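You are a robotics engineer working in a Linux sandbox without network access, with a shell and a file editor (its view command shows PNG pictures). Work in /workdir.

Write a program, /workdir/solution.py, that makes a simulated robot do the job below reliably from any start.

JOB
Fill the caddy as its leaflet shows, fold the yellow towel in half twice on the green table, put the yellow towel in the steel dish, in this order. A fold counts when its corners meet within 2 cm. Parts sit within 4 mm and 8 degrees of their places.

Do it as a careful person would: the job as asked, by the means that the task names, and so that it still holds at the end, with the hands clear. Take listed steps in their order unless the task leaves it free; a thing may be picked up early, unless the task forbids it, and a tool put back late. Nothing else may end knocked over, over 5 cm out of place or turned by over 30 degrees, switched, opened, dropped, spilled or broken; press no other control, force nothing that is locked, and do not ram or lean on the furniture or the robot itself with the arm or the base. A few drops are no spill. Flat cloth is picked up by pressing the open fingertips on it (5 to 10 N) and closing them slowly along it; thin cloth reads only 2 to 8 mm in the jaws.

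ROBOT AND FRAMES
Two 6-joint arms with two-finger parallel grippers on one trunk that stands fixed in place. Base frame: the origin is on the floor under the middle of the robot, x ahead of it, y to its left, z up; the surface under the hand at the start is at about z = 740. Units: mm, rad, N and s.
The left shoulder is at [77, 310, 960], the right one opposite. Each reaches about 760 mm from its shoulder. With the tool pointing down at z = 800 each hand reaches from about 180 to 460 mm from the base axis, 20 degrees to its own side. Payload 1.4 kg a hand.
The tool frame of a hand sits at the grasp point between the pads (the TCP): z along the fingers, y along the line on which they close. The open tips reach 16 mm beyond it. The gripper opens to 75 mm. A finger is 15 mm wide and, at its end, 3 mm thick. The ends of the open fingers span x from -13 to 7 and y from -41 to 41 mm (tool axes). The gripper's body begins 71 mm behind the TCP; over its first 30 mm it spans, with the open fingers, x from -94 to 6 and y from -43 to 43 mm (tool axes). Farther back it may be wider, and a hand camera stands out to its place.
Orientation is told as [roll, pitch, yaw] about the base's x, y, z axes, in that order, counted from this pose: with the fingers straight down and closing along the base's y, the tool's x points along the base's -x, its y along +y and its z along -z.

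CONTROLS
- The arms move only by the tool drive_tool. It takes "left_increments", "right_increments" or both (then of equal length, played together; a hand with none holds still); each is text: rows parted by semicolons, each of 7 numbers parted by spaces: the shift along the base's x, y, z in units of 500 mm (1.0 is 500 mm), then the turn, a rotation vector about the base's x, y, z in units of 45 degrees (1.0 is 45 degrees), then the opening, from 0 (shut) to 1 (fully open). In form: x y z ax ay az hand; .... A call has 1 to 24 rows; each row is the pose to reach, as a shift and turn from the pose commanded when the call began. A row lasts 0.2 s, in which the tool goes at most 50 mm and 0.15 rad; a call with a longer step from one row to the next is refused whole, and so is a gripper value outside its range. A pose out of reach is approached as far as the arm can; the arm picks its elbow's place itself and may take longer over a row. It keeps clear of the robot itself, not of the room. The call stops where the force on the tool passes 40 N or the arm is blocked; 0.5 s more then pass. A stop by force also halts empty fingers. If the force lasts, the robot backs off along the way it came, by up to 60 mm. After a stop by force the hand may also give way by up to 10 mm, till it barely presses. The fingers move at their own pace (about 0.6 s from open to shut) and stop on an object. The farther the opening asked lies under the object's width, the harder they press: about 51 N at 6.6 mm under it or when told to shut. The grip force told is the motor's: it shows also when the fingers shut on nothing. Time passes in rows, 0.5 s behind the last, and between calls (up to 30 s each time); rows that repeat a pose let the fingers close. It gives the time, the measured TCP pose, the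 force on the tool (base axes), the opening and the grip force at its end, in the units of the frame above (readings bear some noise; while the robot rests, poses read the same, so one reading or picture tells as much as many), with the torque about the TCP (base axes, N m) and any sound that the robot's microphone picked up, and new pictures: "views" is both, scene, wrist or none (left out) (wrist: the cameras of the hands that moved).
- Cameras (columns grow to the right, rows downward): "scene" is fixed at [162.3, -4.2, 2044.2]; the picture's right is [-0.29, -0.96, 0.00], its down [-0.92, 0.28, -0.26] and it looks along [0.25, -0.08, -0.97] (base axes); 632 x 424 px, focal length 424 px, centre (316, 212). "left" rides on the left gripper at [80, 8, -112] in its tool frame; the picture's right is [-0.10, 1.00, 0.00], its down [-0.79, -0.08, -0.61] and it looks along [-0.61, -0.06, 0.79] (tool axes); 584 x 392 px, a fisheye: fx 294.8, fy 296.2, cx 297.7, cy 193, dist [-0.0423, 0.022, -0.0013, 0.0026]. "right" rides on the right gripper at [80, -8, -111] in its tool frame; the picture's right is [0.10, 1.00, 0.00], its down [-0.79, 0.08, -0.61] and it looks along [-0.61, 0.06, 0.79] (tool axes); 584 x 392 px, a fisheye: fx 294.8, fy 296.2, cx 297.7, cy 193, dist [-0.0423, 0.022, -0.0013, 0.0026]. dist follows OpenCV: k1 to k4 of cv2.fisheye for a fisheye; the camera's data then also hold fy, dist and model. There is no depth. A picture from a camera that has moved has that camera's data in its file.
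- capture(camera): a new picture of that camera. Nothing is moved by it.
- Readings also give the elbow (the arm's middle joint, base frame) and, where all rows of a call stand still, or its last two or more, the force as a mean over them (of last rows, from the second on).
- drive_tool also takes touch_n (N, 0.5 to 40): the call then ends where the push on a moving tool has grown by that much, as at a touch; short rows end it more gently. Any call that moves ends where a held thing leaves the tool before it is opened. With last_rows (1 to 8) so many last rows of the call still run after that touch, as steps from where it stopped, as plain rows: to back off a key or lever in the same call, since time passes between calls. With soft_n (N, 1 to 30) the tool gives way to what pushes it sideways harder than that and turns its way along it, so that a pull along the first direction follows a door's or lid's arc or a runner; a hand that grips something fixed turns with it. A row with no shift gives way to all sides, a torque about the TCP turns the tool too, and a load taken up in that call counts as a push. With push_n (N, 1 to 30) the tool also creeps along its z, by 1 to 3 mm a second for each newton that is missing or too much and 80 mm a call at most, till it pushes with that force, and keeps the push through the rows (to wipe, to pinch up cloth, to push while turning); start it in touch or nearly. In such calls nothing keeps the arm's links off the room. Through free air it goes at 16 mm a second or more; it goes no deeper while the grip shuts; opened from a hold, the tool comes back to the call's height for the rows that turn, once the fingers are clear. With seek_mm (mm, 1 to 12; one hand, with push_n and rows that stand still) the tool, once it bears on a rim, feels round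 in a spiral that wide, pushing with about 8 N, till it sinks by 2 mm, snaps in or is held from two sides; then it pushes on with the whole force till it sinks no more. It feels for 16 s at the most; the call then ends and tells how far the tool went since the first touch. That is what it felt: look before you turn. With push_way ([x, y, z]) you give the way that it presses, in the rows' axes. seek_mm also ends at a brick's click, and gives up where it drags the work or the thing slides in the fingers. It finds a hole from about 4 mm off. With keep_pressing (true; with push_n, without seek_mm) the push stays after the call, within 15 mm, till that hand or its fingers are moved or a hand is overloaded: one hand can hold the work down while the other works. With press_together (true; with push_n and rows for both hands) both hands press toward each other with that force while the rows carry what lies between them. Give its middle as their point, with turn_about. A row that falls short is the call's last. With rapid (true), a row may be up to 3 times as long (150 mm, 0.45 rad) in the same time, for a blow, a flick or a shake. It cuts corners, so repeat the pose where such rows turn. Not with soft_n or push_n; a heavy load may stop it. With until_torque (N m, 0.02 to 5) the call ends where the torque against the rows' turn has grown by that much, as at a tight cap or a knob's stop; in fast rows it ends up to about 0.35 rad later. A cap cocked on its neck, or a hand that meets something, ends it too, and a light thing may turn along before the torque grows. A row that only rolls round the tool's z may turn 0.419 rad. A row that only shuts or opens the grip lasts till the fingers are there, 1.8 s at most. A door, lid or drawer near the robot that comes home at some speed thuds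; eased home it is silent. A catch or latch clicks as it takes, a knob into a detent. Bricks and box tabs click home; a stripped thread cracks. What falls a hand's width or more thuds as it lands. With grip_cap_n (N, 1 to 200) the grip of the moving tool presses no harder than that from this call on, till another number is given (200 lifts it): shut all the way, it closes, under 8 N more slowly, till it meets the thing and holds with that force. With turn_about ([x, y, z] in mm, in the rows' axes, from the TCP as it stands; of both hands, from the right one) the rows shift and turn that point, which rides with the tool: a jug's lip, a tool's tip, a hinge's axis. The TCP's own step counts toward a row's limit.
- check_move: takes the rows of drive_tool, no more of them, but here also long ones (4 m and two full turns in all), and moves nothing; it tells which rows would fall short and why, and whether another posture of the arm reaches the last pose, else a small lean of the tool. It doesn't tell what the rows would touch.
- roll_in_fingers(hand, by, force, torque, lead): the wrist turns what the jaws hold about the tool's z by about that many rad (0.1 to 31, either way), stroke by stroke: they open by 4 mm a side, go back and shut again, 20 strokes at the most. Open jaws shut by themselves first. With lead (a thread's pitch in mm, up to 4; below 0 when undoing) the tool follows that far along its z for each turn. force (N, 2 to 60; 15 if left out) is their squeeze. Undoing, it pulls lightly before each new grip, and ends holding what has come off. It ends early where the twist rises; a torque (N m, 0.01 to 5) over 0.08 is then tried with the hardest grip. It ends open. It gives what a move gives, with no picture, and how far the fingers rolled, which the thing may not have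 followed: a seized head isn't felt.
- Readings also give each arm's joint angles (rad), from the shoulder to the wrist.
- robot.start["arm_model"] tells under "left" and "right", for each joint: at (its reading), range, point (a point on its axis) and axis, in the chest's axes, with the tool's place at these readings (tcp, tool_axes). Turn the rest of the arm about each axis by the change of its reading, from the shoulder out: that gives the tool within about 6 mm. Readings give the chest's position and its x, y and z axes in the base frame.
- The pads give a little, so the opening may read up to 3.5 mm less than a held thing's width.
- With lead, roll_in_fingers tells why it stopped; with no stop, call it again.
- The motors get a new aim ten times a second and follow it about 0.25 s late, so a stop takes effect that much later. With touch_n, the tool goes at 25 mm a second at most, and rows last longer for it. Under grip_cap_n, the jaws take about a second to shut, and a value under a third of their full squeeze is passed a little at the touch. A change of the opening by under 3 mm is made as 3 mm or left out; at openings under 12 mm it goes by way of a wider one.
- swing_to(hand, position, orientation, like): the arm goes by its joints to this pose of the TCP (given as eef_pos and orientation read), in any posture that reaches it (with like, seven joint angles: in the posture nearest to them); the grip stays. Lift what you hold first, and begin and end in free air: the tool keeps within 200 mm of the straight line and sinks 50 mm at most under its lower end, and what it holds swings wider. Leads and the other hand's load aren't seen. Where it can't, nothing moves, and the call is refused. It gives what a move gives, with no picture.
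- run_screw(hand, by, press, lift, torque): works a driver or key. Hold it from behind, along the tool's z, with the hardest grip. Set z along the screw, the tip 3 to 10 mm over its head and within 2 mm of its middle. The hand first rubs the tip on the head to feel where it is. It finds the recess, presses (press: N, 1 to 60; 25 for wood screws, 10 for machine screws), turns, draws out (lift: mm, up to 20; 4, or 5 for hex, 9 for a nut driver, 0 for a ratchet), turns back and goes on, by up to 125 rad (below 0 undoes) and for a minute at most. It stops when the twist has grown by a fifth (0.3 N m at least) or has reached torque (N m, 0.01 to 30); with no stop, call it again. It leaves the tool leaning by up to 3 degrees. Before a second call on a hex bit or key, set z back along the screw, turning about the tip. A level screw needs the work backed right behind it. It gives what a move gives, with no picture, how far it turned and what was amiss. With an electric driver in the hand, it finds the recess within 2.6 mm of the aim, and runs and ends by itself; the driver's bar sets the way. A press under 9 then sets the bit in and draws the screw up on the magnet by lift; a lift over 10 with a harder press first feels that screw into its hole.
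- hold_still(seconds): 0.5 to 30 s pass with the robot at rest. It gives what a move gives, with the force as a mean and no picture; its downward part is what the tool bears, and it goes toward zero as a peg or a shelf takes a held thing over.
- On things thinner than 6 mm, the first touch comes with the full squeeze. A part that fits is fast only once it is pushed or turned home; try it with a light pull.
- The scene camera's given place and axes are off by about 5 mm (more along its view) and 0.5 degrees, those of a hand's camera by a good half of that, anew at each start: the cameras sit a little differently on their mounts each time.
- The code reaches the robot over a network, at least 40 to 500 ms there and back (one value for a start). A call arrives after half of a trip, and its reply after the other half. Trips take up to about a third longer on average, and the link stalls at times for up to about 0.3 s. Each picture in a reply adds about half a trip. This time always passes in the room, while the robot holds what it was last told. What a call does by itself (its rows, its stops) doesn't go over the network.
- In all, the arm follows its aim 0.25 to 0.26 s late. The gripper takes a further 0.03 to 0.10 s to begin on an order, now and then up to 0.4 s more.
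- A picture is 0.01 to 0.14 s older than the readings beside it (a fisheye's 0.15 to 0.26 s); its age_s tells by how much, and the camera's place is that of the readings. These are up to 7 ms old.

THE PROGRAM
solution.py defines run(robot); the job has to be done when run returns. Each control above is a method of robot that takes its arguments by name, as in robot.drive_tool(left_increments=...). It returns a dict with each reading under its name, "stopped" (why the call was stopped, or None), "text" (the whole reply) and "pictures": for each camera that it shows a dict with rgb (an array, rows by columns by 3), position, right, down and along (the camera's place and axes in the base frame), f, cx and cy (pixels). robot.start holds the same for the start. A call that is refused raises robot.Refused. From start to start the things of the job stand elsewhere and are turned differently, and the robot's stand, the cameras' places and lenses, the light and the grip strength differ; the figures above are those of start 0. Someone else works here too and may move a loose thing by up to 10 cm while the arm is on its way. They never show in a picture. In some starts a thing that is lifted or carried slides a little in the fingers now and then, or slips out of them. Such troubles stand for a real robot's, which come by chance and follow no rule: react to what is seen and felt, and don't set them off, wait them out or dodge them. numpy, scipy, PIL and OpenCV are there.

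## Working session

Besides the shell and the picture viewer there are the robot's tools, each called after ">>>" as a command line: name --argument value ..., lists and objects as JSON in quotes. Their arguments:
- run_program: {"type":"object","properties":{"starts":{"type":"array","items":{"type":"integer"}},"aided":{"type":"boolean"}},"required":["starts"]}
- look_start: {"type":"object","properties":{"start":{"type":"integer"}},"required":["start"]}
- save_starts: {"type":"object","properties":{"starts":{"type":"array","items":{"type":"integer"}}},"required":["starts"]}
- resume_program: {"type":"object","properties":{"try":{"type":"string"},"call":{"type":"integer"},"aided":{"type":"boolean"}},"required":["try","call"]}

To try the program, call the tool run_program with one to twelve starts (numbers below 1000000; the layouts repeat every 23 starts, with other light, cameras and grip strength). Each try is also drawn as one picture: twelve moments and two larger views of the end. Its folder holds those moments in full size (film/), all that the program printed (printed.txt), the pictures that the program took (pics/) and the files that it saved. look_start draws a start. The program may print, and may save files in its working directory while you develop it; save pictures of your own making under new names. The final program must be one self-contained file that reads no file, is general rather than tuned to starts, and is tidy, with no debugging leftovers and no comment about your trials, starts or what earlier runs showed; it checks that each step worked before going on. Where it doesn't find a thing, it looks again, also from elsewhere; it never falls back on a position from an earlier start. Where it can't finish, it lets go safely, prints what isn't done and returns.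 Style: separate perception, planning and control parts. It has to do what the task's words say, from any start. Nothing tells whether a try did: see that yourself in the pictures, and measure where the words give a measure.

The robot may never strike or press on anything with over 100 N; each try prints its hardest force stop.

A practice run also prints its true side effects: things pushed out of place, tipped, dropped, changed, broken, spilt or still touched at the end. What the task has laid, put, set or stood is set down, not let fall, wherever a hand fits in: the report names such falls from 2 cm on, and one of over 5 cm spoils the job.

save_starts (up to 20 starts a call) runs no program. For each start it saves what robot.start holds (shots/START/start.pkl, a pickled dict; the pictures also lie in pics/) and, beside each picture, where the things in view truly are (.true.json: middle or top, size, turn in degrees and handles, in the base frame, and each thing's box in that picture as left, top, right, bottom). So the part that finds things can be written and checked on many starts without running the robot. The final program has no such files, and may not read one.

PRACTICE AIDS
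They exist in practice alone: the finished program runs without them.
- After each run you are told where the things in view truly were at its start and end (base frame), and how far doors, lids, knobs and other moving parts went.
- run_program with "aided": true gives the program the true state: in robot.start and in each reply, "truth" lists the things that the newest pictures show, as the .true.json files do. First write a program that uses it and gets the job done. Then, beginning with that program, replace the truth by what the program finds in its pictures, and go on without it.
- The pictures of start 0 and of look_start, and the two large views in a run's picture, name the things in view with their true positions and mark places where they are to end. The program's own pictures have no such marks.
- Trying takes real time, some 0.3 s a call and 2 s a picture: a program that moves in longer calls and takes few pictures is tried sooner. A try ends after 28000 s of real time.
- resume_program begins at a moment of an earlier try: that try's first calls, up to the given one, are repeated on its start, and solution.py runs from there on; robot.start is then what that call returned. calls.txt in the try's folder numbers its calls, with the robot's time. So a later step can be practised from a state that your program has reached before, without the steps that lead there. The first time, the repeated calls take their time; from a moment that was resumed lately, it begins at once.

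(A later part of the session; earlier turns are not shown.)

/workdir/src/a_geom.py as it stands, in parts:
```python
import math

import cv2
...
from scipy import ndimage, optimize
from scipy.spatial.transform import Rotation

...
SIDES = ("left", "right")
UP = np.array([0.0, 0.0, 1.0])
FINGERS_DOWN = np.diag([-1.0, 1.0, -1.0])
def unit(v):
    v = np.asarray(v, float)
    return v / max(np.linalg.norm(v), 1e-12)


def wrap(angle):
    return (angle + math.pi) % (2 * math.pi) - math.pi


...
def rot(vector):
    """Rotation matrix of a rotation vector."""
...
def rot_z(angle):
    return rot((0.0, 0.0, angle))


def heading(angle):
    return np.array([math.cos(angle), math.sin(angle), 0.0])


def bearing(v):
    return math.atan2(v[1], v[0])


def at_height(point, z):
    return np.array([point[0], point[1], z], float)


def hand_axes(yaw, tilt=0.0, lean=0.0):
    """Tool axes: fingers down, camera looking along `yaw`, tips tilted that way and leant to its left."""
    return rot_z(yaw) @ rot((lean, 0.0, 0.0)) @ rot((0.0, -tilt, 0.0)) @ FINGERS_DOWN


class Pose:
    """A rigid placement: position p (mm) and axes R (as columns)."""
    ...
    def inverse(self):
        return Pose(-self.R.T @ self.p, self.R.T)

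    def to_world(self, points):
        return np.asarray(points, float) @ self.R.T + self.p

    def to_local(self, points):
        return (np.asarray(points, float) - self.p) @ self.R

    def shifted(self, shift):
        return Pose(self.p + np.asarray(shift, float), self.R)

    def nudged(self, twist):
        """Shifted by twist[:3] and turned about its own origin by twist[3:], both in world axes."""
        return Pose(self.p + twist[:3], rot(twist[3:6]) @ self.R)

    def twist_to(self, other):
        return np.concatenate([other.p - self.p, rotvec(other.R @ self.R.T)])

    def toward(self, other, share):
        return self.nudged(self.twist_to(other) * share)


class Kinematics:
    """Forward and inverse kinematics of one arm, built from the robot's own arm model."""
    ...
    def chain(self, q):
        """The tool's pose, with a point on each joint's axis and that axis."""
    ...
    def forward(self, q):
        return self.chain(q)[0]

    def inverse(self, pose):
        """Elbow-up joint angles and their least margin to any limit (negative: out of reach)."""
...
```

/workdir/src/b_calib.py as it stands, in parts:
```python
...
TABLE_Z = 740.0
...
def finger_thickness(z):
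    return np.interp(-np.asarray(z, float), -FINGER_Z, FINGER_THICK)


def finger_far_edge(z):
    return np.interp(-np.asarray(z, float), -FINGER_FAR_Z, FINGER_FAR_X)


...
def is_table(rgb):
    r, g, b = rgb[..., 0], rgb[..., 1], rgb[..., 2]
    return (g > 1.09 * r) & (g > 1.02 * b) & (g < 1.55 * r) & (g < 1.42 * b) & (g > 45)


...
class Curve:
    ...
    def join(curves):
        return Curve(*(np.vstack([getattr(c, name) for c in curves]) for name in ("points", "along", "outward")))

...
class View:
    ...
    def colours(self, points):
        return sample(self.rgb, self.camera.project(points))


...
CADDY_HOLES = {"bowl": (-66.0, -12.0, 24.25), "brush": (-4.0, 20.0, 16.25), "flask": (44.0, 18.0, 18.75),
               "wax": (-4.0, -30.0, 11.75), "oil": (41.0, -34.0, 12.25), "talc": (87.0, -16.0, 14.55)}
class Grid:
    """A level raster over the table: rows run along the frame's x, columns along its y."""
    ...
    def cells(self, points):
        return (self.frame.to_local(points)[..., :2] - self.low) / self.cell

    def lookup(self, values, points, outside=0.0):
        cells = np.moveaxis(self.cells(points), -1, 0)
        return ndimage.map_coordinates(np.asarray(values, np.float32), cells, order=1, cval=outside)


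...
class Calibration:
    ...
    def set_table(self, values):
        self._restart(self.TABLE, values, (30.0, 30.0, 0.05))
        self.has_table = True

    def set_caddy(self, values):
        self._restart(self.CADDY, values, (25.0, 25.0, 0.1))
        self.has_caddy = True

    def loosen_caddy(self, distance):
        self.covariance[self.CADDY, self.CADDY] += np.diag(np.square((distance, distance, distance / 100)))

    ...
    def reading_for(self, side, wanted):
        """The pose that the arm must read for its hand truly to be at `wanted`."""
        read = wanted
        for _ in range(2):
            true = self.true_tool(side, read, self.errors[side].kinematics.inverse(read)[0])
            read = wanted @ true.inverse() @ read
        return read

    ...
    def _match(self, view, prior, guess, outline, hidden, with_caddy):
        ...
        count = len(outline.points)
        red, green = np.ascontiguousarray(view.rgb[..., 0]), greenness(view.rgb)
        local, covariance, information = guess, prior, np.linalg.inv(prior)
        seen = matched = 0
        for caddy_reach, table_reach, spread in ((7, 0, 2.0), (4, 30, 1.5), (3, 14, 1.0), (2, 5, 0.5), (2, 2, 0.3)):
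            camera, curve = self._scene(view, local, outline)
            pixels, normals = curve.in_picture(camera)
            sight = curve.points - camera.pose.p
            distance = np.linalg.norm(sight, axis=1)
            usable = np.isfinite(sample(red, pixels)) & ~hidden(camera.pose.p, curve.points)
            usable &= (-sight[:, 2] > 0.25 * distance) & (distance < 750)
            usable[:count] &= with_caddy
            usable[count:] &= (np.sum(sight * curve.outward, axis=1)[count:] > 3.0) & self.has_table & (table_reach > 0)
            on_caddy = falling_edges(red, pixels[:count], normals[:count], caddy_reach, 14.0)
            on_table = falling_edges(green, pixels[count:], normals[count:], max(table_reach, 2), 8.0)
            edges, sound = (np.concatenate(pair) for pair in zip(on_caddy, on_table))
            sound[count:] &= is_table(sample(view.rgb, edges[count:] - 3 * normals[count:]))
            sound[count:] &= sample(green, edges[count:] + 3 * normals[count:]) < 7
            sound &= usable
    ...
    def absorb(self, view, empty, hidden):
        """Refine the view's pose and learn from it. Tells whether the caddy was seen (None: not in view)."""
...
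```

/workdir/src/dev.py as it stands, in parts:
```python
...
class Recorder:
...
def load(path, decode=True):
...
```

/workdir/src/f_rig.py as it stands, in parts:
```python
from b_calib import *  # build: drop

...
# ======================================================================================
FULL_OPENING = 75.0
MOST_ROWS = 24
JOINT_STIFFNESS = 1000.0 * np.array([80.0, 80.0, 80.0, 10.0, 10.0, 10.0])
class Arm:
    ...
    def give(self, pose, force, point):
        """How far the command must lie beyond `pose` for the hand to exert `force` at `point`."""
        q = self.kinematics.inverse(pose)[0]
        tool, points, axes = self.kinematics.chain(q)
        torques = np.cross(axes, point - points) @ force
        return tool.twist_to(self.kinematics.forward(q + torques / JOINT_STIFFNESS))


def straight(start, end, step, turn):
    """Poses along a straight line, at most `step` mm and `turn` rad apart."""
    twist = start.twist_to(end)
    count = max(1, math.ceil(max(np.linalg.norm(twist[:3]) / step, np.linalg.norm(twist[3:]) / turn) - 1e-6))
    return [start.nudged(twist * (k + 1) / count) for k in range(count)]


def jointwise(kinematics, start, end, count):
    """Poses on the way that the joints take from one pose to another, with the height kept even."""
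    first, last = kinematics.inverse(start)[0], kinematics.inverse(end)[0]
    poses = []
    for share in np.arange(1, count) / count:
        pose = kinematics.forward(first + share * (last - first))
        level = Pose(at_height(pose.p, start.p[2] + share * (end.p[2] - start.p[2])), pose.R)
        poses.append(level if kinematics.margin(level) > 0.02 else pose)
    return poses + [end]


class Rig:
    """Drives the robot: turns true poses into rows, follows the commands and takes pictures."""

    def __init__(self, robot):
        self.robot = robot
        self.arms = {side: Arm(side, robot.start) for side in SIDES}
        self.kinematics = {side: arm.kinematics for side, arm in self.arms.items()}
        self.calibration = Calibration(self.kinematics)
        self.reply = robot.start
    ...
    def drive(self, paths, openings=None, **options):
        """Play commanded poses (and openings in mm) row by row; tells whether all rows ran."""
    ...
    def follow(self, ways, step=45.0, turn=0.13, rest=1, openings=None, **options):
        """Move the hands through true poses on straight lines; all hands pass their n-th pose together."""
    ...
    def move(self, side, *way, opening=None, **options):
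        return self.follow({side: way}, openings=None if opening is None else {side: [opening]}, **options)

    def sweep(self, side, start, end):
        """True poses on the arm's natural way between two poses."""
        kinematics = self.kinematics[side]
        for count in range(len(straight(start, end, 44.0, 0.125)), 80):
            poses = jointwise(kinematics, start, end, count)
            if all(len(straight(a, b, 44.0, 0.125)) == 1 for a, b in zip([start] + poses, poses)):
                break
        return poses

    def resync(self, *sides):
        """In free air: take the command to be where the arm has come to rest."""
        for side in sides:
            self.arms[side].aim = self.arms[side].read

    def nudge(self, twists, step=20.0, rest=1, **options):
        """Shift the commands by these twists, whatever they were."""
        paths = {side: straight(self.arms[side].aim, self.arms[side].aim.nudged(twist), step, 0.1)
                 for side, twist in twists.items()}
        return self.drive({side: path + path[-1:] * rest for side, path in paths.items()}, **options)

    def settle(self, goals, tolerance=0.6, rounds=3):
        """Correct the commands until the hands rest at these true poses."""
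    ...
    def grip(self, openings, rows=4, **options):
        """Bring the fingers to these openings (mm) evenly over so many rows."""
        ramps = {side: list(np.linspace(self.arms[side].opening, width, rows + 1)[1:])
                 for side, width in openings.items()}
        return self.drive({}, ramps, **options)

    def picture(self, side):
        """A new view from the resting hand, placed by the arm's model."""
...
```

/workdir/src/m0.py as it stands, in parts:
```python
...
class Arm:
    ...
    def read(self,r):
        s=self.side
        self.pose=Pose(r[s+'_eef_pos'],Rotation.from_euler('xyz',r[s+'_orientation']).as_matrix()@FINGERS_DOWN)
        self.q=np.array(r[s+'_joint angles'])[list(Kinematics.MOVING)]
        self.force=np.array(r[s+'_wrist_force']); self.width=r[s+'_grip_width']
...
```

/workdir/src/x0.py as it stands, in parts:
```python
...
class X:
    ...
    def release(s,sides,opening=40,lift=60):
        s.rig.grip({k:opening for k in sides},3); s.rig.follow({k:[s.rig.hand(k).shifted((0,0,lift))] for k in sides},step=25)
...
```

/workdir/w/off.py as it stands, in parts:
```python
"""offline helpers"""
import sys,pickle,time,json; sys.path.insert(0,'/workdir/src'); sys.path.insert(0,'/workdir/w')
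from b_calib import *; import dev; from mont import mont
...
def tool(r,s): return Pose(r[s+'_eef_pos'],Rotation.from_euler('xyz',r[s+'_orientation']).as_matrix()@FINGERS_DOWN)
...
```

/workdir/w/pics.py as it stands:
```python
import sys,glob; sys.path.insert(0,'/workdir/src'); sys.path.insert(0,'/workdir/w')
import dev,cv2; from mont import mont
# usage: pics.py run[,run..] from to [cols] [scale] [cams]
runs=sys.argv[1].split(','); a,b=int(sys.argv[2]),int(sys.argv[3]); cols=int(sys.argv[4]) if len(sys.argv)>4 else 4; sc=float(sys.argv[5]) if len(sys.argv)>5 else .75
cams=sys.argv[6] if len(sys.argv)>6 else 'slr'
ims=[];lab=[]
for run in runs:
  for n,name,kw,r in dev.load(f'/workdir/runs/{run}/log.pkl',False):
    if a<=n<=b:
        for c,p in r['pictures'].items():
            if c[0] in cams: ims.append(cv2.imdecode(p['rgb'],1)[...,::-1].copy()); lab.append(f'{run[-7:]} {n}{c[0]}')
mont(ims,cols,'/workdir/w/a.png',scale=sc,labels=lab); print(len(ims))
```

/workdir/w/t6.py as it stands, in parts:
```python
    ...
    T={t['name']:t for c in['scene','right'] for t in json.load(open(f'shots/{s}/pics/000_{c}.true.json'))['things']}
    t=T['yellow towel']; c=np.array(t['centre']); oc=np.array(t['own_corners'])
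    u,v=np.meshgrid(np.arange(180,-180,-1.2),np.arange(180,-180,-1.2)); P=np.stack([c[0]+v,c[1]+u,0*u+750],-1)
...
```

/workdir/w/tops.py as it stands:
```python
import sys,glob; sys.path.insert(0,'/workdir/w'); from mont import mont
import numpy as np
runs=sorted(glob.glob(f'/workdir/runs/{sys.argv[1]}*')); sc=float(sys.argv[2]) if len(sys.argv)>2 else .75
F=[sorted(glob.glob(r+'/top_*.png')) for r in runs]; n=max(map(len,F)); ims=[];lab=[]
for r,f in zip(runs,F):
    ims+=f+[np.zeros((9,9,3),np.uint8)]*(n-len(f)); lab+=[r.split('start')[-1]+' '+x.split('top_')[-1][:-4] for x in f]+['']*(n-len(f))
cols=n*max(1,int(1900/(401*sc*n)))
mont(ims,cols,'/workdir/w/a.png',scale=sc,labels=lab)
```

View /workdir/w/a.png

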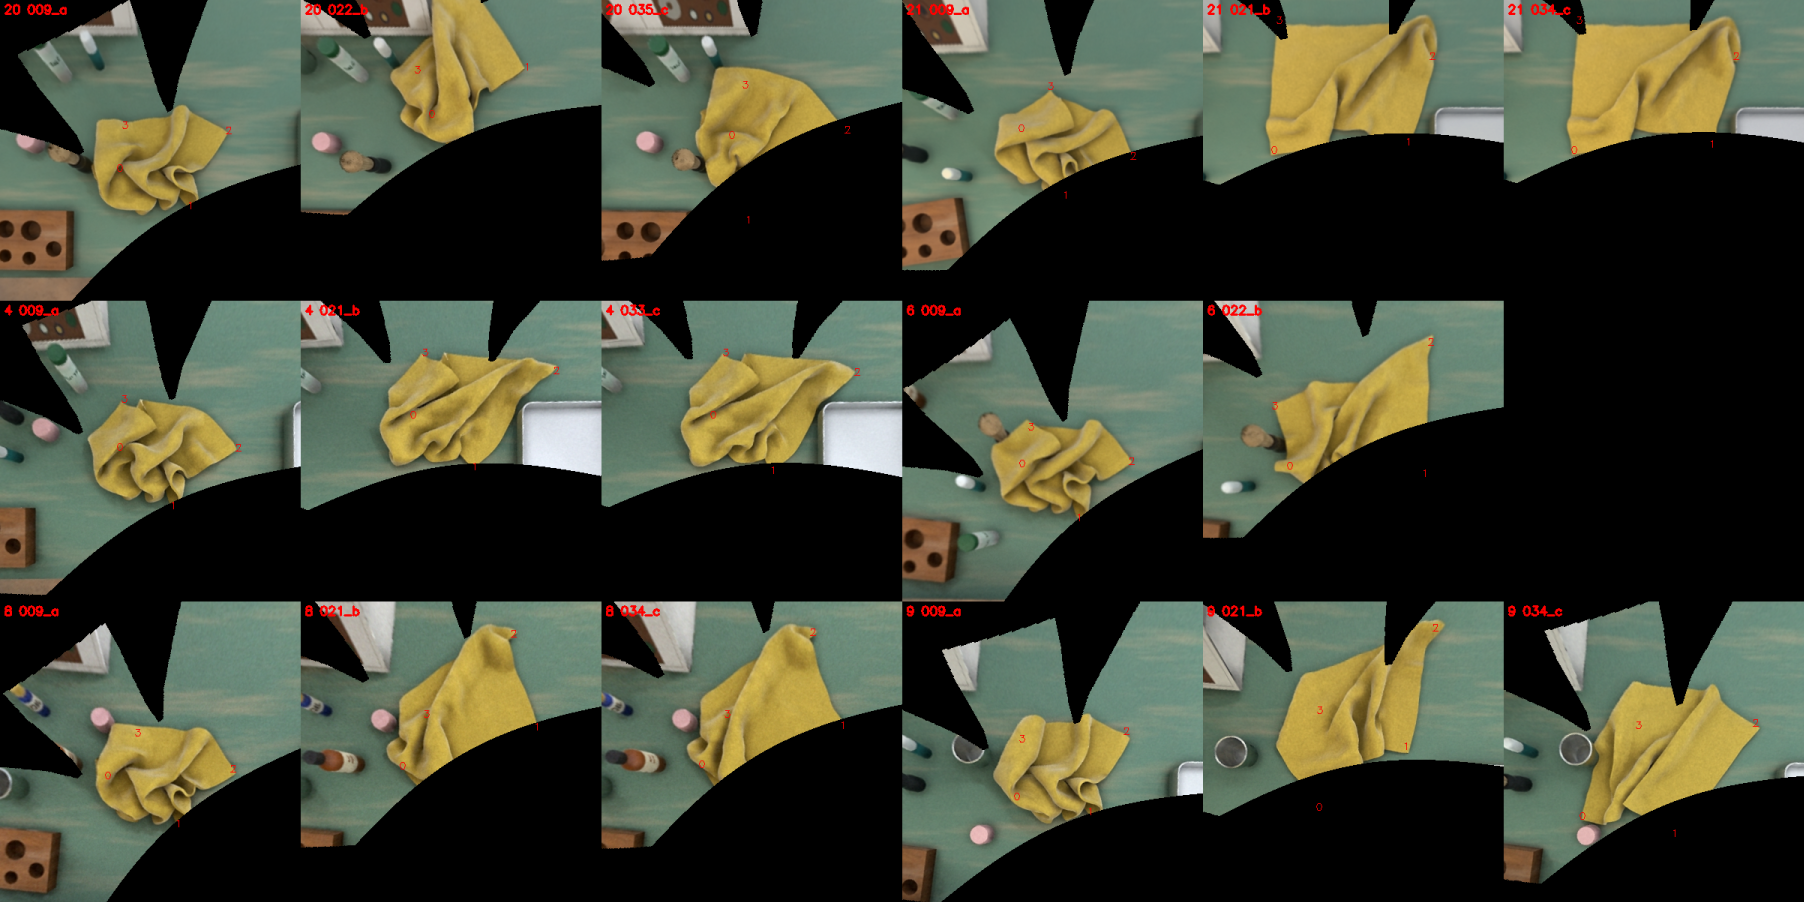

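```bash
cd /workdir
python3 - <<'E'
import json,glob,numpy as np
for s in range(23):
    T={}
    for f in glob.glob(f'/workdir/shots/{s}/**/*.true.json',recursive=True):
        j=json.load(open(f)); j=j['things'] if isinstance(j,dict) else j
        for t in j: T.setdefault(t['name'],t)
    if 'caddy leaflet' in T: t=T['caddy leaflet']; print(s,{k:v for k,v in t.items() if k not in('box','name')},np.array(t['centre'])-T['green table']['top'])
    for k in T:
        if k not in ('wooden caddy', 'lather bowl', 'lather brush', 'wax stick', 'aftershave flask', 'talc shaker', 'beard oil', 'soap cake', 'bowl lid', 'yellow towel', 'green table', 'steel dish','caddy leaflet','label feeder'): print(s,k,T[k])
E
python3 - <<'E'
import sys; sys.path.insert(0,'/workdir/w')
from off import *
L=dev.load('/workdir/runs/006_start7/log.pkl',False); st=L[0][3]
k=Kinematics(st['arm_model']['left'],np.array(st['chest position'])); print(k.points,k.axes,k.tool.p,k.limits,k.wrist_in_tool)
E
python3 w/pics.py 006_start7 26 31 3 1.0 r
```

```text
14 {'centre': [658.0, 73.0, 873.0], 'size': [420.0, 193.0, 265.0], 'yaw': -88.0, 'tilt': 0, 'foot_top_z': [740.0, 1005.0]} [198. 223. 133.]
[[  59.9   300.    919.  ]
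 [  79.94  299.97  959.9 ]
 [  79.9   300.01 1223.94]
 [ 324.83  299.96 1283.92]
 [ 364.36  299.98 1209.9 ]
 [ 324.85  299.99 1174.61]] [[ 0.  0. -1.]
 [-0.  1.  0.]
 [-0.  1. -0.]
 [-0.  1. -0.]
 [ 1.  0.  0.]
 [-0.  0.  1.]] [ 280.9   300.04 1043.58] [[-2.58  3.02]
 [-1.54  2.06]
 [ 0.03  3.05]
 [-1.54  1.54]
 [ 0.03  3.11]
 [-2.06  2.06]] [ -43.95   -0.05 -166.32]
5
```

View /workdir/w/a.png

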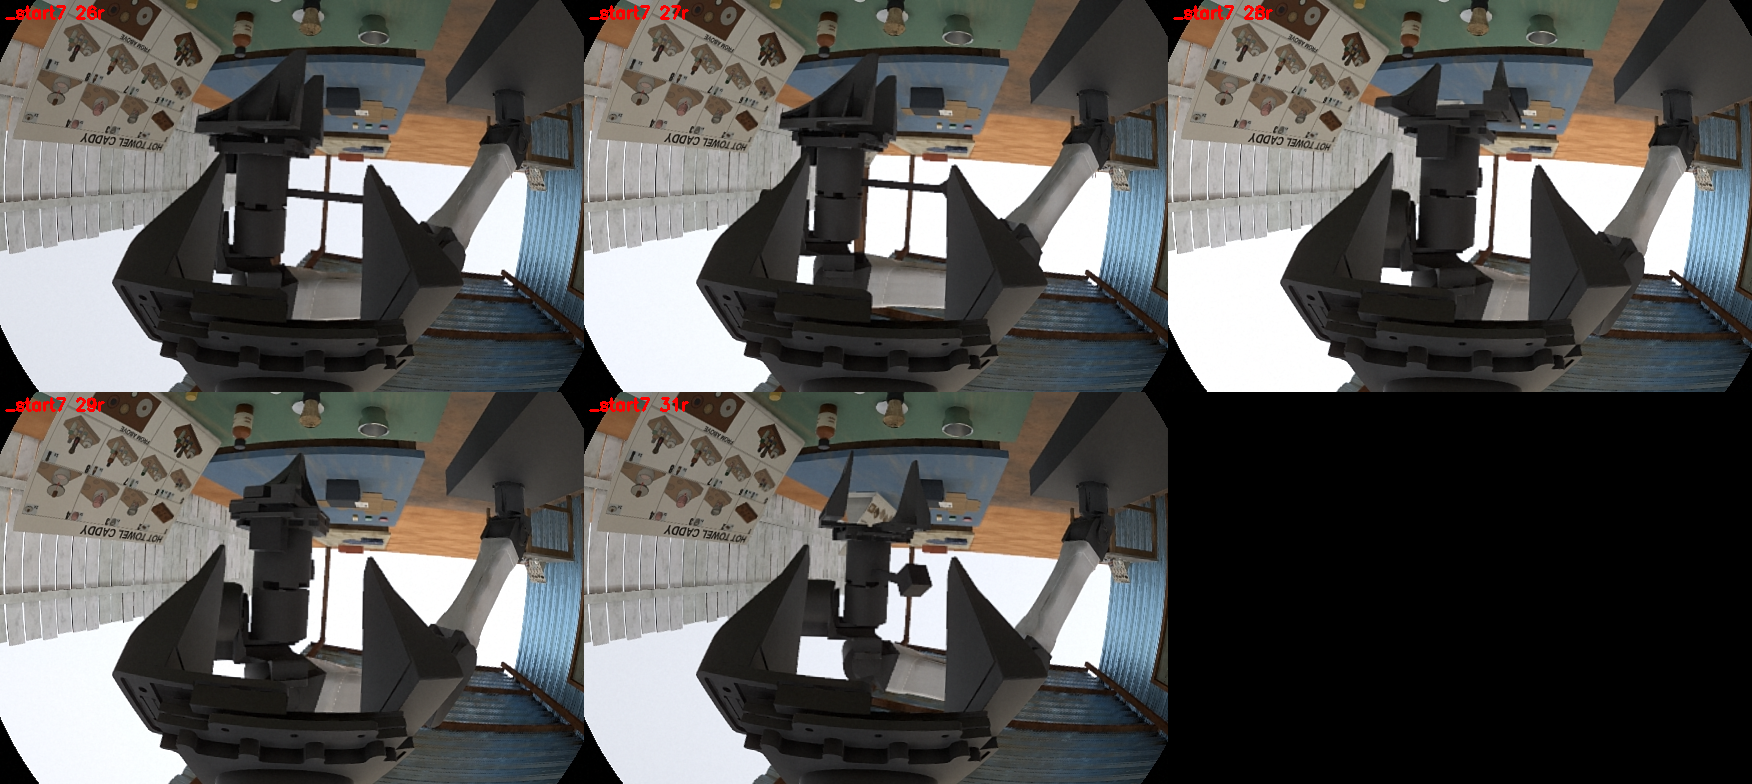

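```bash
cd /workdir; python3 - <<'E'
s=open('src/f_rig.py').read()
a=s.index('def straight('); b=s.index('class Rig:')
s=s[:a]+s[b:]
a=s.index('    def sweep('); b=s.index('    def resync(')
s=s[:a]+s[b:]
s=s.replace('from b_calib import *','from e_space import *').replace('FULL_OPENING = 75.0\n','')
open('src/f_rig.py','w').write(s)
E
cat > src/e_space.py <<'E'
from d_towel import *  # build: drop

# ======================================================================================
# Planning: free space, routes and viewpoints
# ======================================================================================
FULL_OPENING = 75.0
TIP_REACH = 19.0
ROW_STEP, ROW_TURN = 45.0, 0.13
ROBOT_BODY = Block.box(Pose((-30.0, 0.0, 620.0), np.eye(3)), (162.0, 480.0, 302.0))


def other(side):
    return SIDES[1 - SIDES.index(side)]


def straight(start, end, step=ROW_STEP, turn=ROW_TURN):
    """Poses along a straight line, at most `step` mm and `turn` rad apart."""
    twist = start.twist_to(end)
    count = max(1, math.ceil(max(np.linalg.norm(twist[:3]) / step, np.linalg.norm(twist[3:]) / turn) - 1e-6))
    return [start.nudged(twist * (k + 1) / count) for k in range(count)]


@functools.lru_cache(maxsize=None)
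def hand_balls(side, opening):
    """The hand as balls (x, y, z, radius) in its tool frame."""
    balls = []
    for sign in (1.0, -1.0):
        for z in (TIP_REACH - 2, 8.0, 0.0, -8.0, -16.0, -24.0, -32.0, -42.0, -54.0):
            thick, far = finger_thickness(z), finger_far_edge(z)
            for share in np.linspace(0.0, 1.0, 2 + int((6.0 - far) / 12)):
                x = 5.0 + share * (far - 4.0)
                balls.append((x, sign * (opening / 2 + 1.0 + thick * (1.0 - 0.6 * share) - 2.0), z, 2.0))
                balls.append((x, sign * (opening / 2 + 2.0), z, 2.0))
    balls += [(x, y, -72.0, 13.0) for x in np.linspace(-88, -5, 6) for y in np.linspace(-38, 38, 6)]
    balls += [(-44.0, 0.0, z, 33.0) for z in (-105.0, -135.0, -165.0)]
    across = 8.0 if side == "left" else -8.0
    balls += [(x, across, -122.0, 7.0) for x in np.linspace(-5, 65, 6)] + [(88.0, across, -121.0, 22.0)]
    return np.array(balls)


def tip_pose(point, axes):
    """The hand with these axes whose fingertips reach down to `point`."""
    tips = axes @ np.array([0.0, 0.0, TIP_REACH])
    lowest = tips[2] - 6.5 * abs(axes[2, 0])
    return Pose(np.asarray(point, float) - (tips[0], tips[1], lowest), axes)


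class Space:
    """What the arms must keep clear of, and ways for them that do."""

    def __init__(self, calibration):
        self.calibration = calibration
        self.kinematics = {side: errors.kinematics for side, errors in calibration.errors.items()}
        self.obstacles = {"robot": ROBOT_BODY}
        self.arms = {}

    def reaches(self, side, pose, least=0.04):
        kinematics = self.kinematics[side]
        margin = kinematics.margin(pose)
        if margin < least - 0.1 or margin > least + 0.25:
            return margin > least
        return kinematics.margin(self.calibration.reading_for(side, pose)) > least

    def balls(self, side, pose, opening, load=None):
        """The hand, what it holds (balls in the tool frame), the wrist and the forearm as balls."""
        hand = hand_balls(side, round(opening))
        hand = hand if load is None else np.vstack([hand, load])
        kinematics = self.kinematics[side]
        joints = kinematics.chain(kinematics.inverse(pose)[0])[1]
        links = [joints[3] + share * (joints[2] - joints[3]) for share in np.linspace(0.0, 1.0, 6)]
        links += [joints[4], (joints[3] + joints[4]) / 2]
        return np.vstack([np.column_stack([pose.to_world(hand[:, :3]), hand[:, 3]]),
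                          np.column_stack([links, np.full(len(links), 38.0)])])

    def note_arm(self, side, pose, opening):
        balls = self.balls(side, pose, opening)
        self.arms[side] = balls

    @staticmethod
    def gap(first, second):
        """The least distance between two sets of balls."""
        return float(np.min(distance.cdist(first[:, :3], second[:, :3]) - first[:, 3:] - second[:, 3]))

    def clearance(self, side, pose, opening, load=None, ignore=()):
        """The least distance from the arm to the things, the robot's body and (unless ignored) the other arm."""
        balls = self.balls(side, pose, opening, load)
        gaps = [np.min(thing.distance(balls[:, :3]) - balls[:, 3])
                for name, thing in self.obstacles.items() if name not in ignore]
        bulky = balls[balls[:, 3] > 5.0]
        gaps.append(np.min(bulky[:, 2] - bulky[:, 3]) - TABLE_Z)
        if other(side) in self.arms and "arm" not in ignore:
            gaps.append(self.gap(balls, self.arms[other(side)]) - 10.0)
        return float(min(gaps))

    def lifted(self, side, pose, z):
        """The pose at another height, drawn back toward the shoulder as far as reach demands."""
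        back = -heading(self.kinematics[side].azimuth(pose.p))
        for retreat in np.arange(0.0, 200.0, 12.0):
            trial = Pose(at_height(pose.p + retreat * back, z), pose.R)
            if self.reaches(side, trial):
                return trial
        return None

    def sweep(self, side, start, end):
        """Poses on the way that the joints take from one pose to another, with the height kept even."""
        kinematics = self.kinematics[side]
        first, last = kinematics.inverse(start)[0], kinematics.inverse(end)[0]
        count = max(len(straight(start, end)), math.ceil(np.abs(last - first)[0] * 550 / ROW_STEP),
                    math.ceil(np.abs(last - first)[3:].max() / ROW_TURN * 0.8))
        poses = []
        for share in np.arange(1, count) / count:
            pose = kinematics.forward(first + share * (last - first))
            level = Pose(at_height(pose.p, start.p[2] + share * (end.p[2] - start.p[2])), pose.R)
            poses.append(level if kinematics.margin(level) > 0.12 else pose)
        return poses + [end]

    def route(self, side, start, goal, opening, load=None, ignore=(), margin=18.0):
        """True poses that lead from start to goal, as low as the things between them allow; None if none do."""
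        ends = [self.clearance(side, pose, opening, load, ignore) for pose in (start, goal)]
        best = (-np.inf, None)
        low, high = sorted((start.p[2], goal.p[2]))
        for z in [None] + [z for z in np.arange(low + 30.0, max(high, 1000.0) + 31.0, 35.0)]:
            first, last = (pose if z is None or pose.p[2] >= z else self.lifted(side, pose, z)
                           for pose in (start, goal))
            if first is None or last is None:
                continue
            way = (straight(start, first) if first is not start else []) + self.sweep(side, first, last)
            way += straight(last, goal) if last is not goal else []
            slack = np.inf
            for before, after in zip([start] + way, way):
                for pose in (before.toward(after, 0.5), after):
                    need = min(margin, *(end - 1.0 + 0.15 * np.linalg.norm((pose.p - place.p)[:2])
                                         for end, place in zip(ends, (start, goal))))
                    slack = min(slack, self.clearance(side, pose, opening, load, ignore) - need)
                if slack < best[0]:
                    break
            if slack > best[0] and all(self.reaches(side, pose, 0.0) for pose in way):
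                best = (slack, way)
            if best[0] >= 0.0:
                break
        return best[1] if best[0] > -0.5 * margin else None

    def viewpoint(self, side, points, heights, near=None, avoid=(), turns=(0.0, 0.5, -0.5, 1.1, -1.1, 1.6, -1.6)):
        """The hand pose whose camera shows most of the points, seen steeply; None if there is none."""
        mount, kinematics = self.calibration.mounts[side], self.kinematics[side]
        middle = points.mean(axis=0)
        azimuth = kinematics.azimuth(middle)
        trials = []
        for turn, tilt, height, aim in itertools.product(turns, (-0.15, 0.0, 0.2, 0.4, 0.6, 0.8), heights,
                                                         (0.15, 0.3, 0.45)):
            axes = rot_z(azimuth) @ rot((0.0, -tilt, 0.0)) @ rot_z(turn) @ FINGERS_DOWN
            sight = axes @ np.array([-math.sin(aim), 0.0, math.cos(aim)])
            eye = middle + sight * height / sight[2]
            pose = Pose(eye - axes @ mount.p, axes)
            if sight[2] > -0.4 or kinematics.margin(pose) < 0.0:
                continue
            local = (points - eye) @ axes
            ahead, across = np.arctan2(-local[:, 0], local[:, 2]), np.arctan2(local[:, 1], local[:, 2])
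            shown = (ahead > 0.05) & (ahead < 0.52) & (np.abs(across) < 0.8)
            steep = (eye - points)[:, 2] / np.linalg.norm(eye - points, axis=1)
            score = np.mean(shown * steep) - 0.02 * abs(turn) - 0.05 * abs(aim - 0.3)
            score -= 0.0 if near is None else 1e-4 * np.linalg.norm(pose.p - near.p)
            score -= sum(0.5 for seen in avoid if np.linalg.norm(seen - eye) < 70.0)
            trials.append((score, pose))
        for score, pose in sorted(trials, key=lambda trial: -trial[0]):
            if self.reaches(side, pose) and self.clearance(side, pose, FULL_OPENING) > 25.0:
                return pose
        return None
E
cat > src/c_things.py <<'E'
from b_calib import *  # build: drop

# ======================================================================================
# Perception: solid things on the table
# ======================================================================================


class Block:
    """A convex solid, given by the normals of its faces and their distances from the pose's origin."""

    def __init__(self, pose, normals, distances):
        self.pose, self.normals, self.distances = pose, np.array(normals, float), np.array(distances, float)

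    @staticmethod
    def box(pose, half):
        return Block(pose, np.vstack([np.eye(3), -np.eye(3)]), np.tile(half, 2))

    def distance(self, points):
        return np.max(self.pose.to_local(points) @ self.normals.T - self.distances, axis=-1)
E
cat > src/d_towel.py <<'E'
from c_things import *  # build: drop

# ======================================================================================
# Perception: the towel
# ======================================================================================
CLOTH_Z = TABLE_Z + 3.0


def is_towel(rgb):
    r, g, b = rgb[..., 0], rgb[..., 1], rgb[..., 2]
    return (g > 1.6 * b) & (g > 0.74 * r) & (g < 1.04 * r) & (r > 25)


def fit_line(points):
    """A point on the best straight line through the points, its direction and their scatter about it."""
    middle = points.mean(axis=0)
    values, vectors = np.linalg.eigh((points - middle).T @ (points - middle) / len(points))
    direction = vectors[:, -1] * (np.sign(vectors[:, -1] @ (points[-1] - points[0])) or 1.0)
    return middle, direction, math.sqrt(max(values[-2], 0.0))


def crossing(first, second):
    """Where two level lines (point, direction) meet."""
    (p, u), (q, v) = first[:2], second[:2]
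    return p + u * np.cross(q - p, v)[2] / (np.cross(u, v)[2] + 1e-9)


class Corner:
    """A corner of the outline; `ahead` leaves it anticlockwise along the outline and `behind` clockwise."""

    def __init__(self, point, ahead, behind, flaw, index):
        self.point, self.ahead, self.behind, self.flaw, self.index = point, ahead, behind, flaw, index
        self.inward = unit(ahead + behind)


class TowelMap:
    """The towel's outline on the table, put together from views."""

    STEP = 2.0

    def __init__(self, middle, half=450.0, cell=2.0, z=CLOTH_Z):
        self.grid, self.z = Grid(np.asarray(middle)[:2] - half, np.asarray(middle)[:2] + half, cell), z
        self.points = self.grid.points(z)
        self.rgb = np.full(self.points.shape, np.nan, np.float32)
        self.quality = np.zeros(self.grid.shape)
        self.bare = np.zeros(self.grid.shape, bool)
        self.mask = self.bare.copy()
        self.outline = np.zeros((0, 3))
        self.eyes = []

    def add(self, view, hidden=None):
        rgb = view.colours(self.points)
        sight = view.camera.pose.p - self.points
        length = np.linalg.norm(sight, axis=-1)
        quality = np.where(np.isfinite(rgb[..., 0]), (sight[..., 2] / length) ** 3 * 300.0 / (length + 300.0), 0.0)
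        if hidden is not None:
            quality[hidden(view.camera.pose.p, self.points)] = 0.0
        better = quality > self.quality
        self.rgb[better], self.quality[better] = rgb[better], quality[better]
        self.bare |= ndimage.binary_erosion(is_table(rgb) & (quality > 0.1))
        self.eyes.append(view.camera.pose.p)
        self._trace()

    def _trace(self):
        mask = ndimage.binary_closing(is_towel(self.rgb) & ~self.bare, iterations=2)
        labels, count = ndimage.label(ndimage.binary_opening(mask))
        sizes = np.bincount(labels.ravel())[1:] * self.grid.cell ** 2
        if count == 0 or sizes.max() < 1500.0:
            self.mask, self.outline = np.zeros_like(mask), np.zeros((0, 3))
            return
        self.mask = ndimage.binary_fill_holes(ndimage.binary_dilation(labels == sizes.argmax() + 1) & mask)
        fine = cv2.resize(cv2.GaussianBlur(self.mask.astype(np.float32), (0, 0), 0.7), None, fx=2, fy=2)
        contours = cv2.findContours((fine > 0.42).astype(np.uint8), cv2.RETR_EXTERNAL, cv2.CHAIN_APPROX_NONE)[0]
        points = self.grid.place(max(contours, key=len)[:, 0, ::-1] / 2.0 - 0.25, self.z)
        points = ndimage.gaussian_filter1d(points, 1.0, axis=0, mode="wrap")
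        points = points[::-1] if np.cross(points, np.roll(points, -1, axis=0))[:, 2].sum() < 0 else points
        run = np.concatenate([[0.0], np.cumsum(np.linalg.norm(np.diff(points, axis=0), axis=1))])
        self.outline = np.stack([np.interp(np.arange(0.0, run[-1], self.STEP), run, axis) for axis in points.T], 1)

    @property
    def area(self):
        return self.mask.sum() * self.grid.cell ** 2

    @property
    def middle(self):
        return self.points[self.mask].mean(axis=0)

    def doubtful(self, least=0.2):
        """Points of the outline next to which the table has not been seen well."""
        near = ndimage.minimum_filter(self.quality, 7)
        return self.outline[self.grid.lookup(near, self.outline) < least]

    def stretch(self, index, first, last):
        """The outline from `first` to `last` mm onward from the point with this index."""
        steps = np.arange(round(first / self.STEP), round(last / self.STEP), 1 if last > first else -1)
        return self.outline[(index + steps) % len(self.outline)]

    def corners(self):
        """The outline's convex corners, those most like a flat, free corner of the cloth first."""
        if len(self.outline) < 60:
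            return []
        ahead, behind = (np.roll(self.outline, k, axis=0) - self.outline for k in (-10, 10))
        angles = np.arctan2(np.cross(ahead, behind)[:, 2], np.sum(ahead * behind, axis=1)) % (2 * math.pi)
        peaks = (angles == ndimage.minimum_filter1d(angles, 17, mode="wrap")) & (angles < 2.5)
        shade = np.nan_to_num(self.rgb[..., 0])
        seen = ndimage.minimum_filter(self.quality, 5) > 0.05
        corners = []
        for index in np.flatnonzero(peaks):
            lines = [fit_line(self.stretch(index, sign * 6.0, sign * 46.0)) for sign in (1.0, -1.0)]
            point, angle = crossing(*lines), math.acos(np.clip(lines[0][1] @ lines[1][1], -1.0, 1.0))
            blunt = np.linalg.norm(self.stretch(index, -10.0, 10.0) - point, axis=1).min()
            point = point if blunt < 8.0 else self.outline[index]
            patch = point + np.array([a * lines[0][1] + b * lines[1][1]
                                      for a in range(7, 46, 4) for b in range(7, 46, 4) if a + b < 62])
            tones = self.grid.lookup(shade, patch)
            flaw = ((angle - math.pi / 2) / 0.3) ** 2 + (max(blunt - 2.0, 0.0) / 3.0) ** 2
            flaw += (lines[0][2] ** 2 + lines[1][2] ** 2) / 1.2 ** 2 + (tones.std() / (tones.mean() + 1) / 0.1) ** 2
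            if self.grid.lookup(seen, self.stretch(index, -20.0, 20.0)).min() > 0.5:
                corners.append(Corner(point, lines[0][1], lines[1][1], math.sqrt(flaw), index))
        return sorted(corners, key=lambda corner: corner.flaw)
E
python3 - <<'E'
s=open('/workdir/src/a_geom.py').read()
s=s.replace('import math\n','import functools\nimport itertools\nimport math\n',1).replace('from scipy.spatial.transform','from scipy.spatial import distance\nfrom scipy.spatial.transform')
open('/workdir/src/a_geom.py','w').write(s)
s=open('/workdir/src/b_calib.py').read()
s=s.replace("distance = np.linalg.norm(sight, axis=1)","length = np.linalg.norm(sight, axis=1)").replace("(-sight[:, 2] > 0.25 * distance) & (distance < 750)","(-sight[:, 2] > 0.25 * length) & (length < 750)")
s=s.replace("def loosen_caddy(self, distance):","def loosen_caddy(self, shift):").replace("np.square((distance, distance, distance / 100))","np.square((shift, shift, shift / 100))")
open('/workdir/src/b_calib.py','w').write(s)
E
cat > src/x0.py <<'E'
"""dev-only: aided experiment helpers"""
from f_rig import *
import dev, pickle, time
np.set_printoptions(precision=1,suppress=True,linewidth=170)
def nohide(a,b): return np.zeros(b.shape[:-1],bool)
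def log(*a):
    with open('dbg.txt','a') as f: print(*a,file=f)
class X:
    def __init__(s,robot):
        s.robot=dev.Recorder(robot); s.rig=Rig(s.robot); s.cal=s.rig.calibration; s.T=s.robot.truth; s.K=s.rig.kinematics; s.space=Space(s.cal); s.n0=0
    def save(s,tag):
        r=s.robot; s.robot=s.rig.robot=None; pickle.dump((s,r.n),open(f'state_{tag}.pkl','wb')); s.robot=s.rig.robot=r; log('saved',tag,'call',r.n)
    @staticmethod
    def resume(robot,path):
        s,n=pickle.load(open(path,'rb')); s.robot=s.rig.robot=dev.Recorder(robot); s.robot.truth.update({**s.T,**s.robot.truth}); s.T=s.robot.truth; s.robot.n=n; return s
    def look(s,side):
        v=s.rig.picture(side); s.cal.absorb(v,CADDY_HOLES,nohide); return v
    def tow(s,tag=''):
        t=s.T['yellow towel']; c=np.array(t['own_corners']); log(s.robot.n,tag,'corners',c.astype(int).tolist(),'open',t['lies_open'],'top',t['top_z'],'' if t['call']==s.robot.n else 'OLD'); return c
    def reach(s,side,p,yaw=None,tilt=0.0,rise=0):
        """tips at p"""
        az=s.K[side].azimuth(p); yaw=az if yaw is None else yaw
        for t in np.arange(tilt,1.4,0.05):
            for k in np.linspace(1,0,11):
                y=az+wrap(yaw-az)*k
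                if abs(math.sin(y-az))*math.sin(t)>0.35 or (t>0.1 and abs(y-az)>1.2): continue
                P=tip_pose(p,hand_axes(y,t))
                if s.space.reaches(side,P) and s.space.reaches(side,P.shifted((0,0,rise))): return P
    def note(s):
        for k in SIDES: s.space.note_arm(k,s.rig.hand(k),s.rig.arms[k].opening)
    def go(s,side,goal,opening=None,**o):
        s.note(); way=s.space.route(side,s.rig.hand(side),goal,s.rig.arms[side].opening)
        if way is None: log('NO ROUTE',side,goal.p); way=s.space.sweep(side,s.rig.hand(side),goal)
        ok=s.rig.move(side,*way,opening=opening,step=49.5,turn=.148,**o)
        if not ok: log('SHORT',s.robot.n,[l[:200] for l in s.rig.reply['text'].split('\n') if 'reach' in l or 'stopped' in l])
    def both(s,ways,**o):
        ok=s.rig.follow(ways,**o)
        if not ok: log('SHORT',s.robot.n,[l[:200] for l in s.rig.reply['text'].split('\n') if 'reach' in l or 'stopped' in l])
        return ok
    def view(s,side,pts,heights=(300,360,420),**o):
        s.note(); P=s.space.viewpoint(side,np.atleast_2d(pts),heights,s.rig.hand(side),**o); s.go(side,P,75); return s.look(side)
    def calibrate(s,sides=SIDES):
        cad=s.T['wooden caddy']; c=np.array(cad['centre']); s.cal.set_caddy([c[0],c[1],math.radians(cad['yaw'])])
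        s.cal.set_table([*s.T['green table']['top'][:2],0]); s.tab=np.array(s.T['green table']['top'])
        s.space.obstacles['leaflet']=Block.box(Pose(s.tab+[250,300,133],np.eye(3)),(110,260,133))
        s.space.obstacles['dish']=Block.box(Pose(s.tab+[-165,-385,15],np.eye(3)),(108,143,15))
        s.space.obstacles['caddy']=Block.box(Pose(at_height(c,785),rot_z(math.radians(cad['yaw']))),(110,56,48))
        for side in SIDES: s.look(side)
        for side in sides:
            s.go(other(side),s.park(other(side))); eyes=[]
            for h in (300,220):
                eyes.append(s.view(side,at_height(c,764),(h,),avoid=eyes).camera.pose.p)
        s.go(side,s.park(side))
    def park(s,side):
        k=1 if side=='left' else -1
        return Pose((270,k*470,960),hand_axes(k*0.5,0.1))
    def survey(s,tag,side='right'):
        mid=at_height(s.T['yellow towel']['centre'],743); M=TowelMap(mid); pts=mid+np.array([(a,b,0) for a in (-120,0,120) for b in (-120,0,120)])
        for k in range(4):
            M.add(s.view(side,pts,avoid=M.eyes)); pts=M.doubtful()
            if len(pts)<3: break
            pts=pts[::3]; pts=pts+(pts-M.middle)/np.linalg.norm(pts-M.middle,axis=1)[:,None]*25
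        c=s.tow(tag); C=M.corners(); log(' views',k+1,'area',M.area,'found',[(q.point[:2].round().tolist(),round(q.flaw,1),round(float(np.linalg.norm(c-q.point,axis=1).min()))) for q in C[:5]])
        im=np.nan_to_num(M.rgb).clip(0,255).astype(np.uint8)[::-1,::-1,::-1].copy(); px=lambda q:(int(M.grid.shape[1]-1-M.grid.cells(q)[1]),int(M.grid.shape[0]-1-M.grid.cells(q)[0]))
        for i,q in enumerate(c): cv2.putText(im,str(i),(px(q)[0]-4,px(q)[1]+4),0,.4,(0,0,255),1)
        for q in C[:5]: cv2.putText(im,'%.1f'%q.flaw,(px(q.point-30*q.inward)[0]-10,px(q.point-30*q.inward)[1]+4),0,.4,(255,255,255),1)
        o=px(M.middle); o=np.clip(o,150,300); cv2.imwrite(f'top_{s.robot.n:03d}_{tag}.png',im[o[1]-150:o[1]+150,o[0]-150:o[0]+150]); pickle.dump((M.grid,M.rgb,M.quality,M.bare,c),open(f'map_{s.robot.n:03d}.pkl','wb'))
        return M,c
    def near(s,M,c):
        q=min(M.corners(),key=lambda q:np.linalg.norm(q.point-c))
        if np.linalg.norm(q.point-c)>25: log('corner not found',c); d=unit(at_height(M.middle-c,0)); return Corner(at_height(c,743),rot_z(-.785)@d,rot_z(.785)@d,9,0)
        return q
    def pinch(s,poses,opening=40,force=5,rows=6,lift=25,shot=False):
        rig=s.rig
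        for k,P in poses.items(): s.go(k,P.shifted((0,0,45)),opening)
        s.both({k:[P.shifted((0,0,8))] for k,P in poses.items()},step=25); rig.settle({k:P.shifted((0,0,8)) for k,P in poses.items()},1.0,2)
        up={k:rig.arms[k].aim for k in poses}; f0={k:rig.arms[k].force for k in poses}
        rig.nudge({k:np.array([0,0,-8,0,0,0])+rig.arms[k].give(P,-force*UP,P.to_world((0,0,16))) for k,P in poses.items()},step=10,rest=2)
        for k,P in poses.items(): log(s.robot.n,k,'press dev',P.twist_to(rig.hand(k))[:3],'f',rig.arms[k].force-f0[k],'tilt',round(math.degrees(math.acos(min(1,-P.R[2,2])))))
        if shot:
            for k in poses: rig.picture(k)
        if not rig.grip({k:0 for k in poses},rows): log('cut',rig.reply['stopped'][:70]); rig.grip({k:0 for k in poses},2)
        rig.drive({k:straight(rig.arms[k].aim,up[k].shifted((0,0,lift-8)),12,.1)+[up[k].shifted((0,0,lift-8))] for k in poses})
        for k in poses:
            log(s.robot.n,k,'width',rig.arms[k].width)
            if shot: rig.picture(k)
        return {k:rig.arms[k].width>1.0 for k in poses}
    def release(s,sides,opening=40,lift=60):
        s.rig.grip({k:opening for k in sides},3); s.rig.follow({k:[s.space.lifted(k,s.rig.hand(k),s.rig.hand(k).p[2]+lift)] for k in sides},step=25)
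    def take(s,side,q,inset=28,yaw=None,**o):
        P=s.reach(side,at_height(q.point+inset*q.inward,741),bearing(q.inward) if yaw is None else yaw,rise=45); ok=s.pinch({side:P},**o)[side]; return P,ok
    def drag(s,side,pt,yaw,up=15,release=True):
        Q=s.reach(side,at_height(pt,742),yaw,rise=30)
        s.both({side:s.space.sweep(side,s.rig.hand(side),Q.shifted((0,0,up)))},step=25)
        if release: s.rig.move(side,Q.shifted((0,0,5)),step=15); s.release([side])
E
cat > solution.py <<'E'
import sys; sys.path.insert(0,'/workdir/src')
from x0 import *
def run(robot):
    x=X(robot); rig=x.rig; x.calibrate(); T=x.T; tab=x.tab
    x.go('left',x.park('left'))
    M,c=x.survey('a'); q=x.near(M,c[2])
    P,ok=x.take('right',q)
    way=heading(-0.25); pt=q.point+28*q.inward+way*220
    x.drag('right',pt,bearing(q.inward)+0.2)
    M,c=x.survey('b'); q=x.near(M,c[1])
    P,ok=x.take('right',q)
    xn=max(290,tab[0]-260); yc=tab[1]-80
    x.drag('right',np.array([xn,yc+130,0]),-0.5)
    M,c=x.survey('c'); x.save('c'); q1=x.near(M,c[1]); q2=x.near(M,c[2])
    x.go('right',x.park('right'))
    n=bearing(q1.point-q2.point)-math.pi/2
    x.pinch({'left':x.reach('left',at_height(q1.point+28*q1.inward,741),n-0.4,rise=45),'right':x.reach('right',at_height(q2.point+28*q2.inward,741),n+0.4,rise=45)})
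    def both(xx,z,half,tilt): return {'left':x.reach('left',np.array([xx,yc+half,z]),-0.6,tilt),'right':x.reach('right',np.array([xx,yc-half,z]),0.3,tilt)}
    def path(W,**o): x.both({k:[w[k] for w in W] for k in SIDES},**o)
    path([both(xn+120,900,110,.4),both(xn+220,1090,110,.8)],step=30)
    for half in (110,117,124):
        path([both(xn+230,1100,half,.9)],rest=3); log('half',half,rig.arms['left'].force,rig.arms['right'].force,rig.arms['left'].width,rig.arms['right'].width)
        x.robot.capture(camera='scene'); x.tow('hang')
    path([both(xn+270,1080,118,.9),both(xn+200,960,118,.7),both(xn+110,840,118,.4),both(xn+40,765,118,.2),both(xn,748,118,.1)],step=25); x.robot.capture(camera='scene'); x.tow('laid')
    x.release(SIDES); x.go('left',x.park('left'))
    M,c=x.survey('d'); x.go('right',x.park('right')); x.robot.capture(camera='scene'); x.save('d')
    for y in (-500,-400,-300,-100):
        for z in (780,860,900):
            A=rig.arms['right'].aim; way=[Pose((330,y,z),hand_axes(0,0)),Pose((150,y,z),hand_axes(0,0))]
            r=x.robot.check_move(right_increments='; '.join(' '.join('%.4f'%v for v in [*A.twist_to(P)[:3]/500,*A.twist_to(P)[3:]/.785398,1]) for P in way)); log('body',y,z,r['text'][:260].replace('\n',' '))
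E
sed -i 's/401\*sc/300*sc/' w/tops.py
```

```text
(no output)
```

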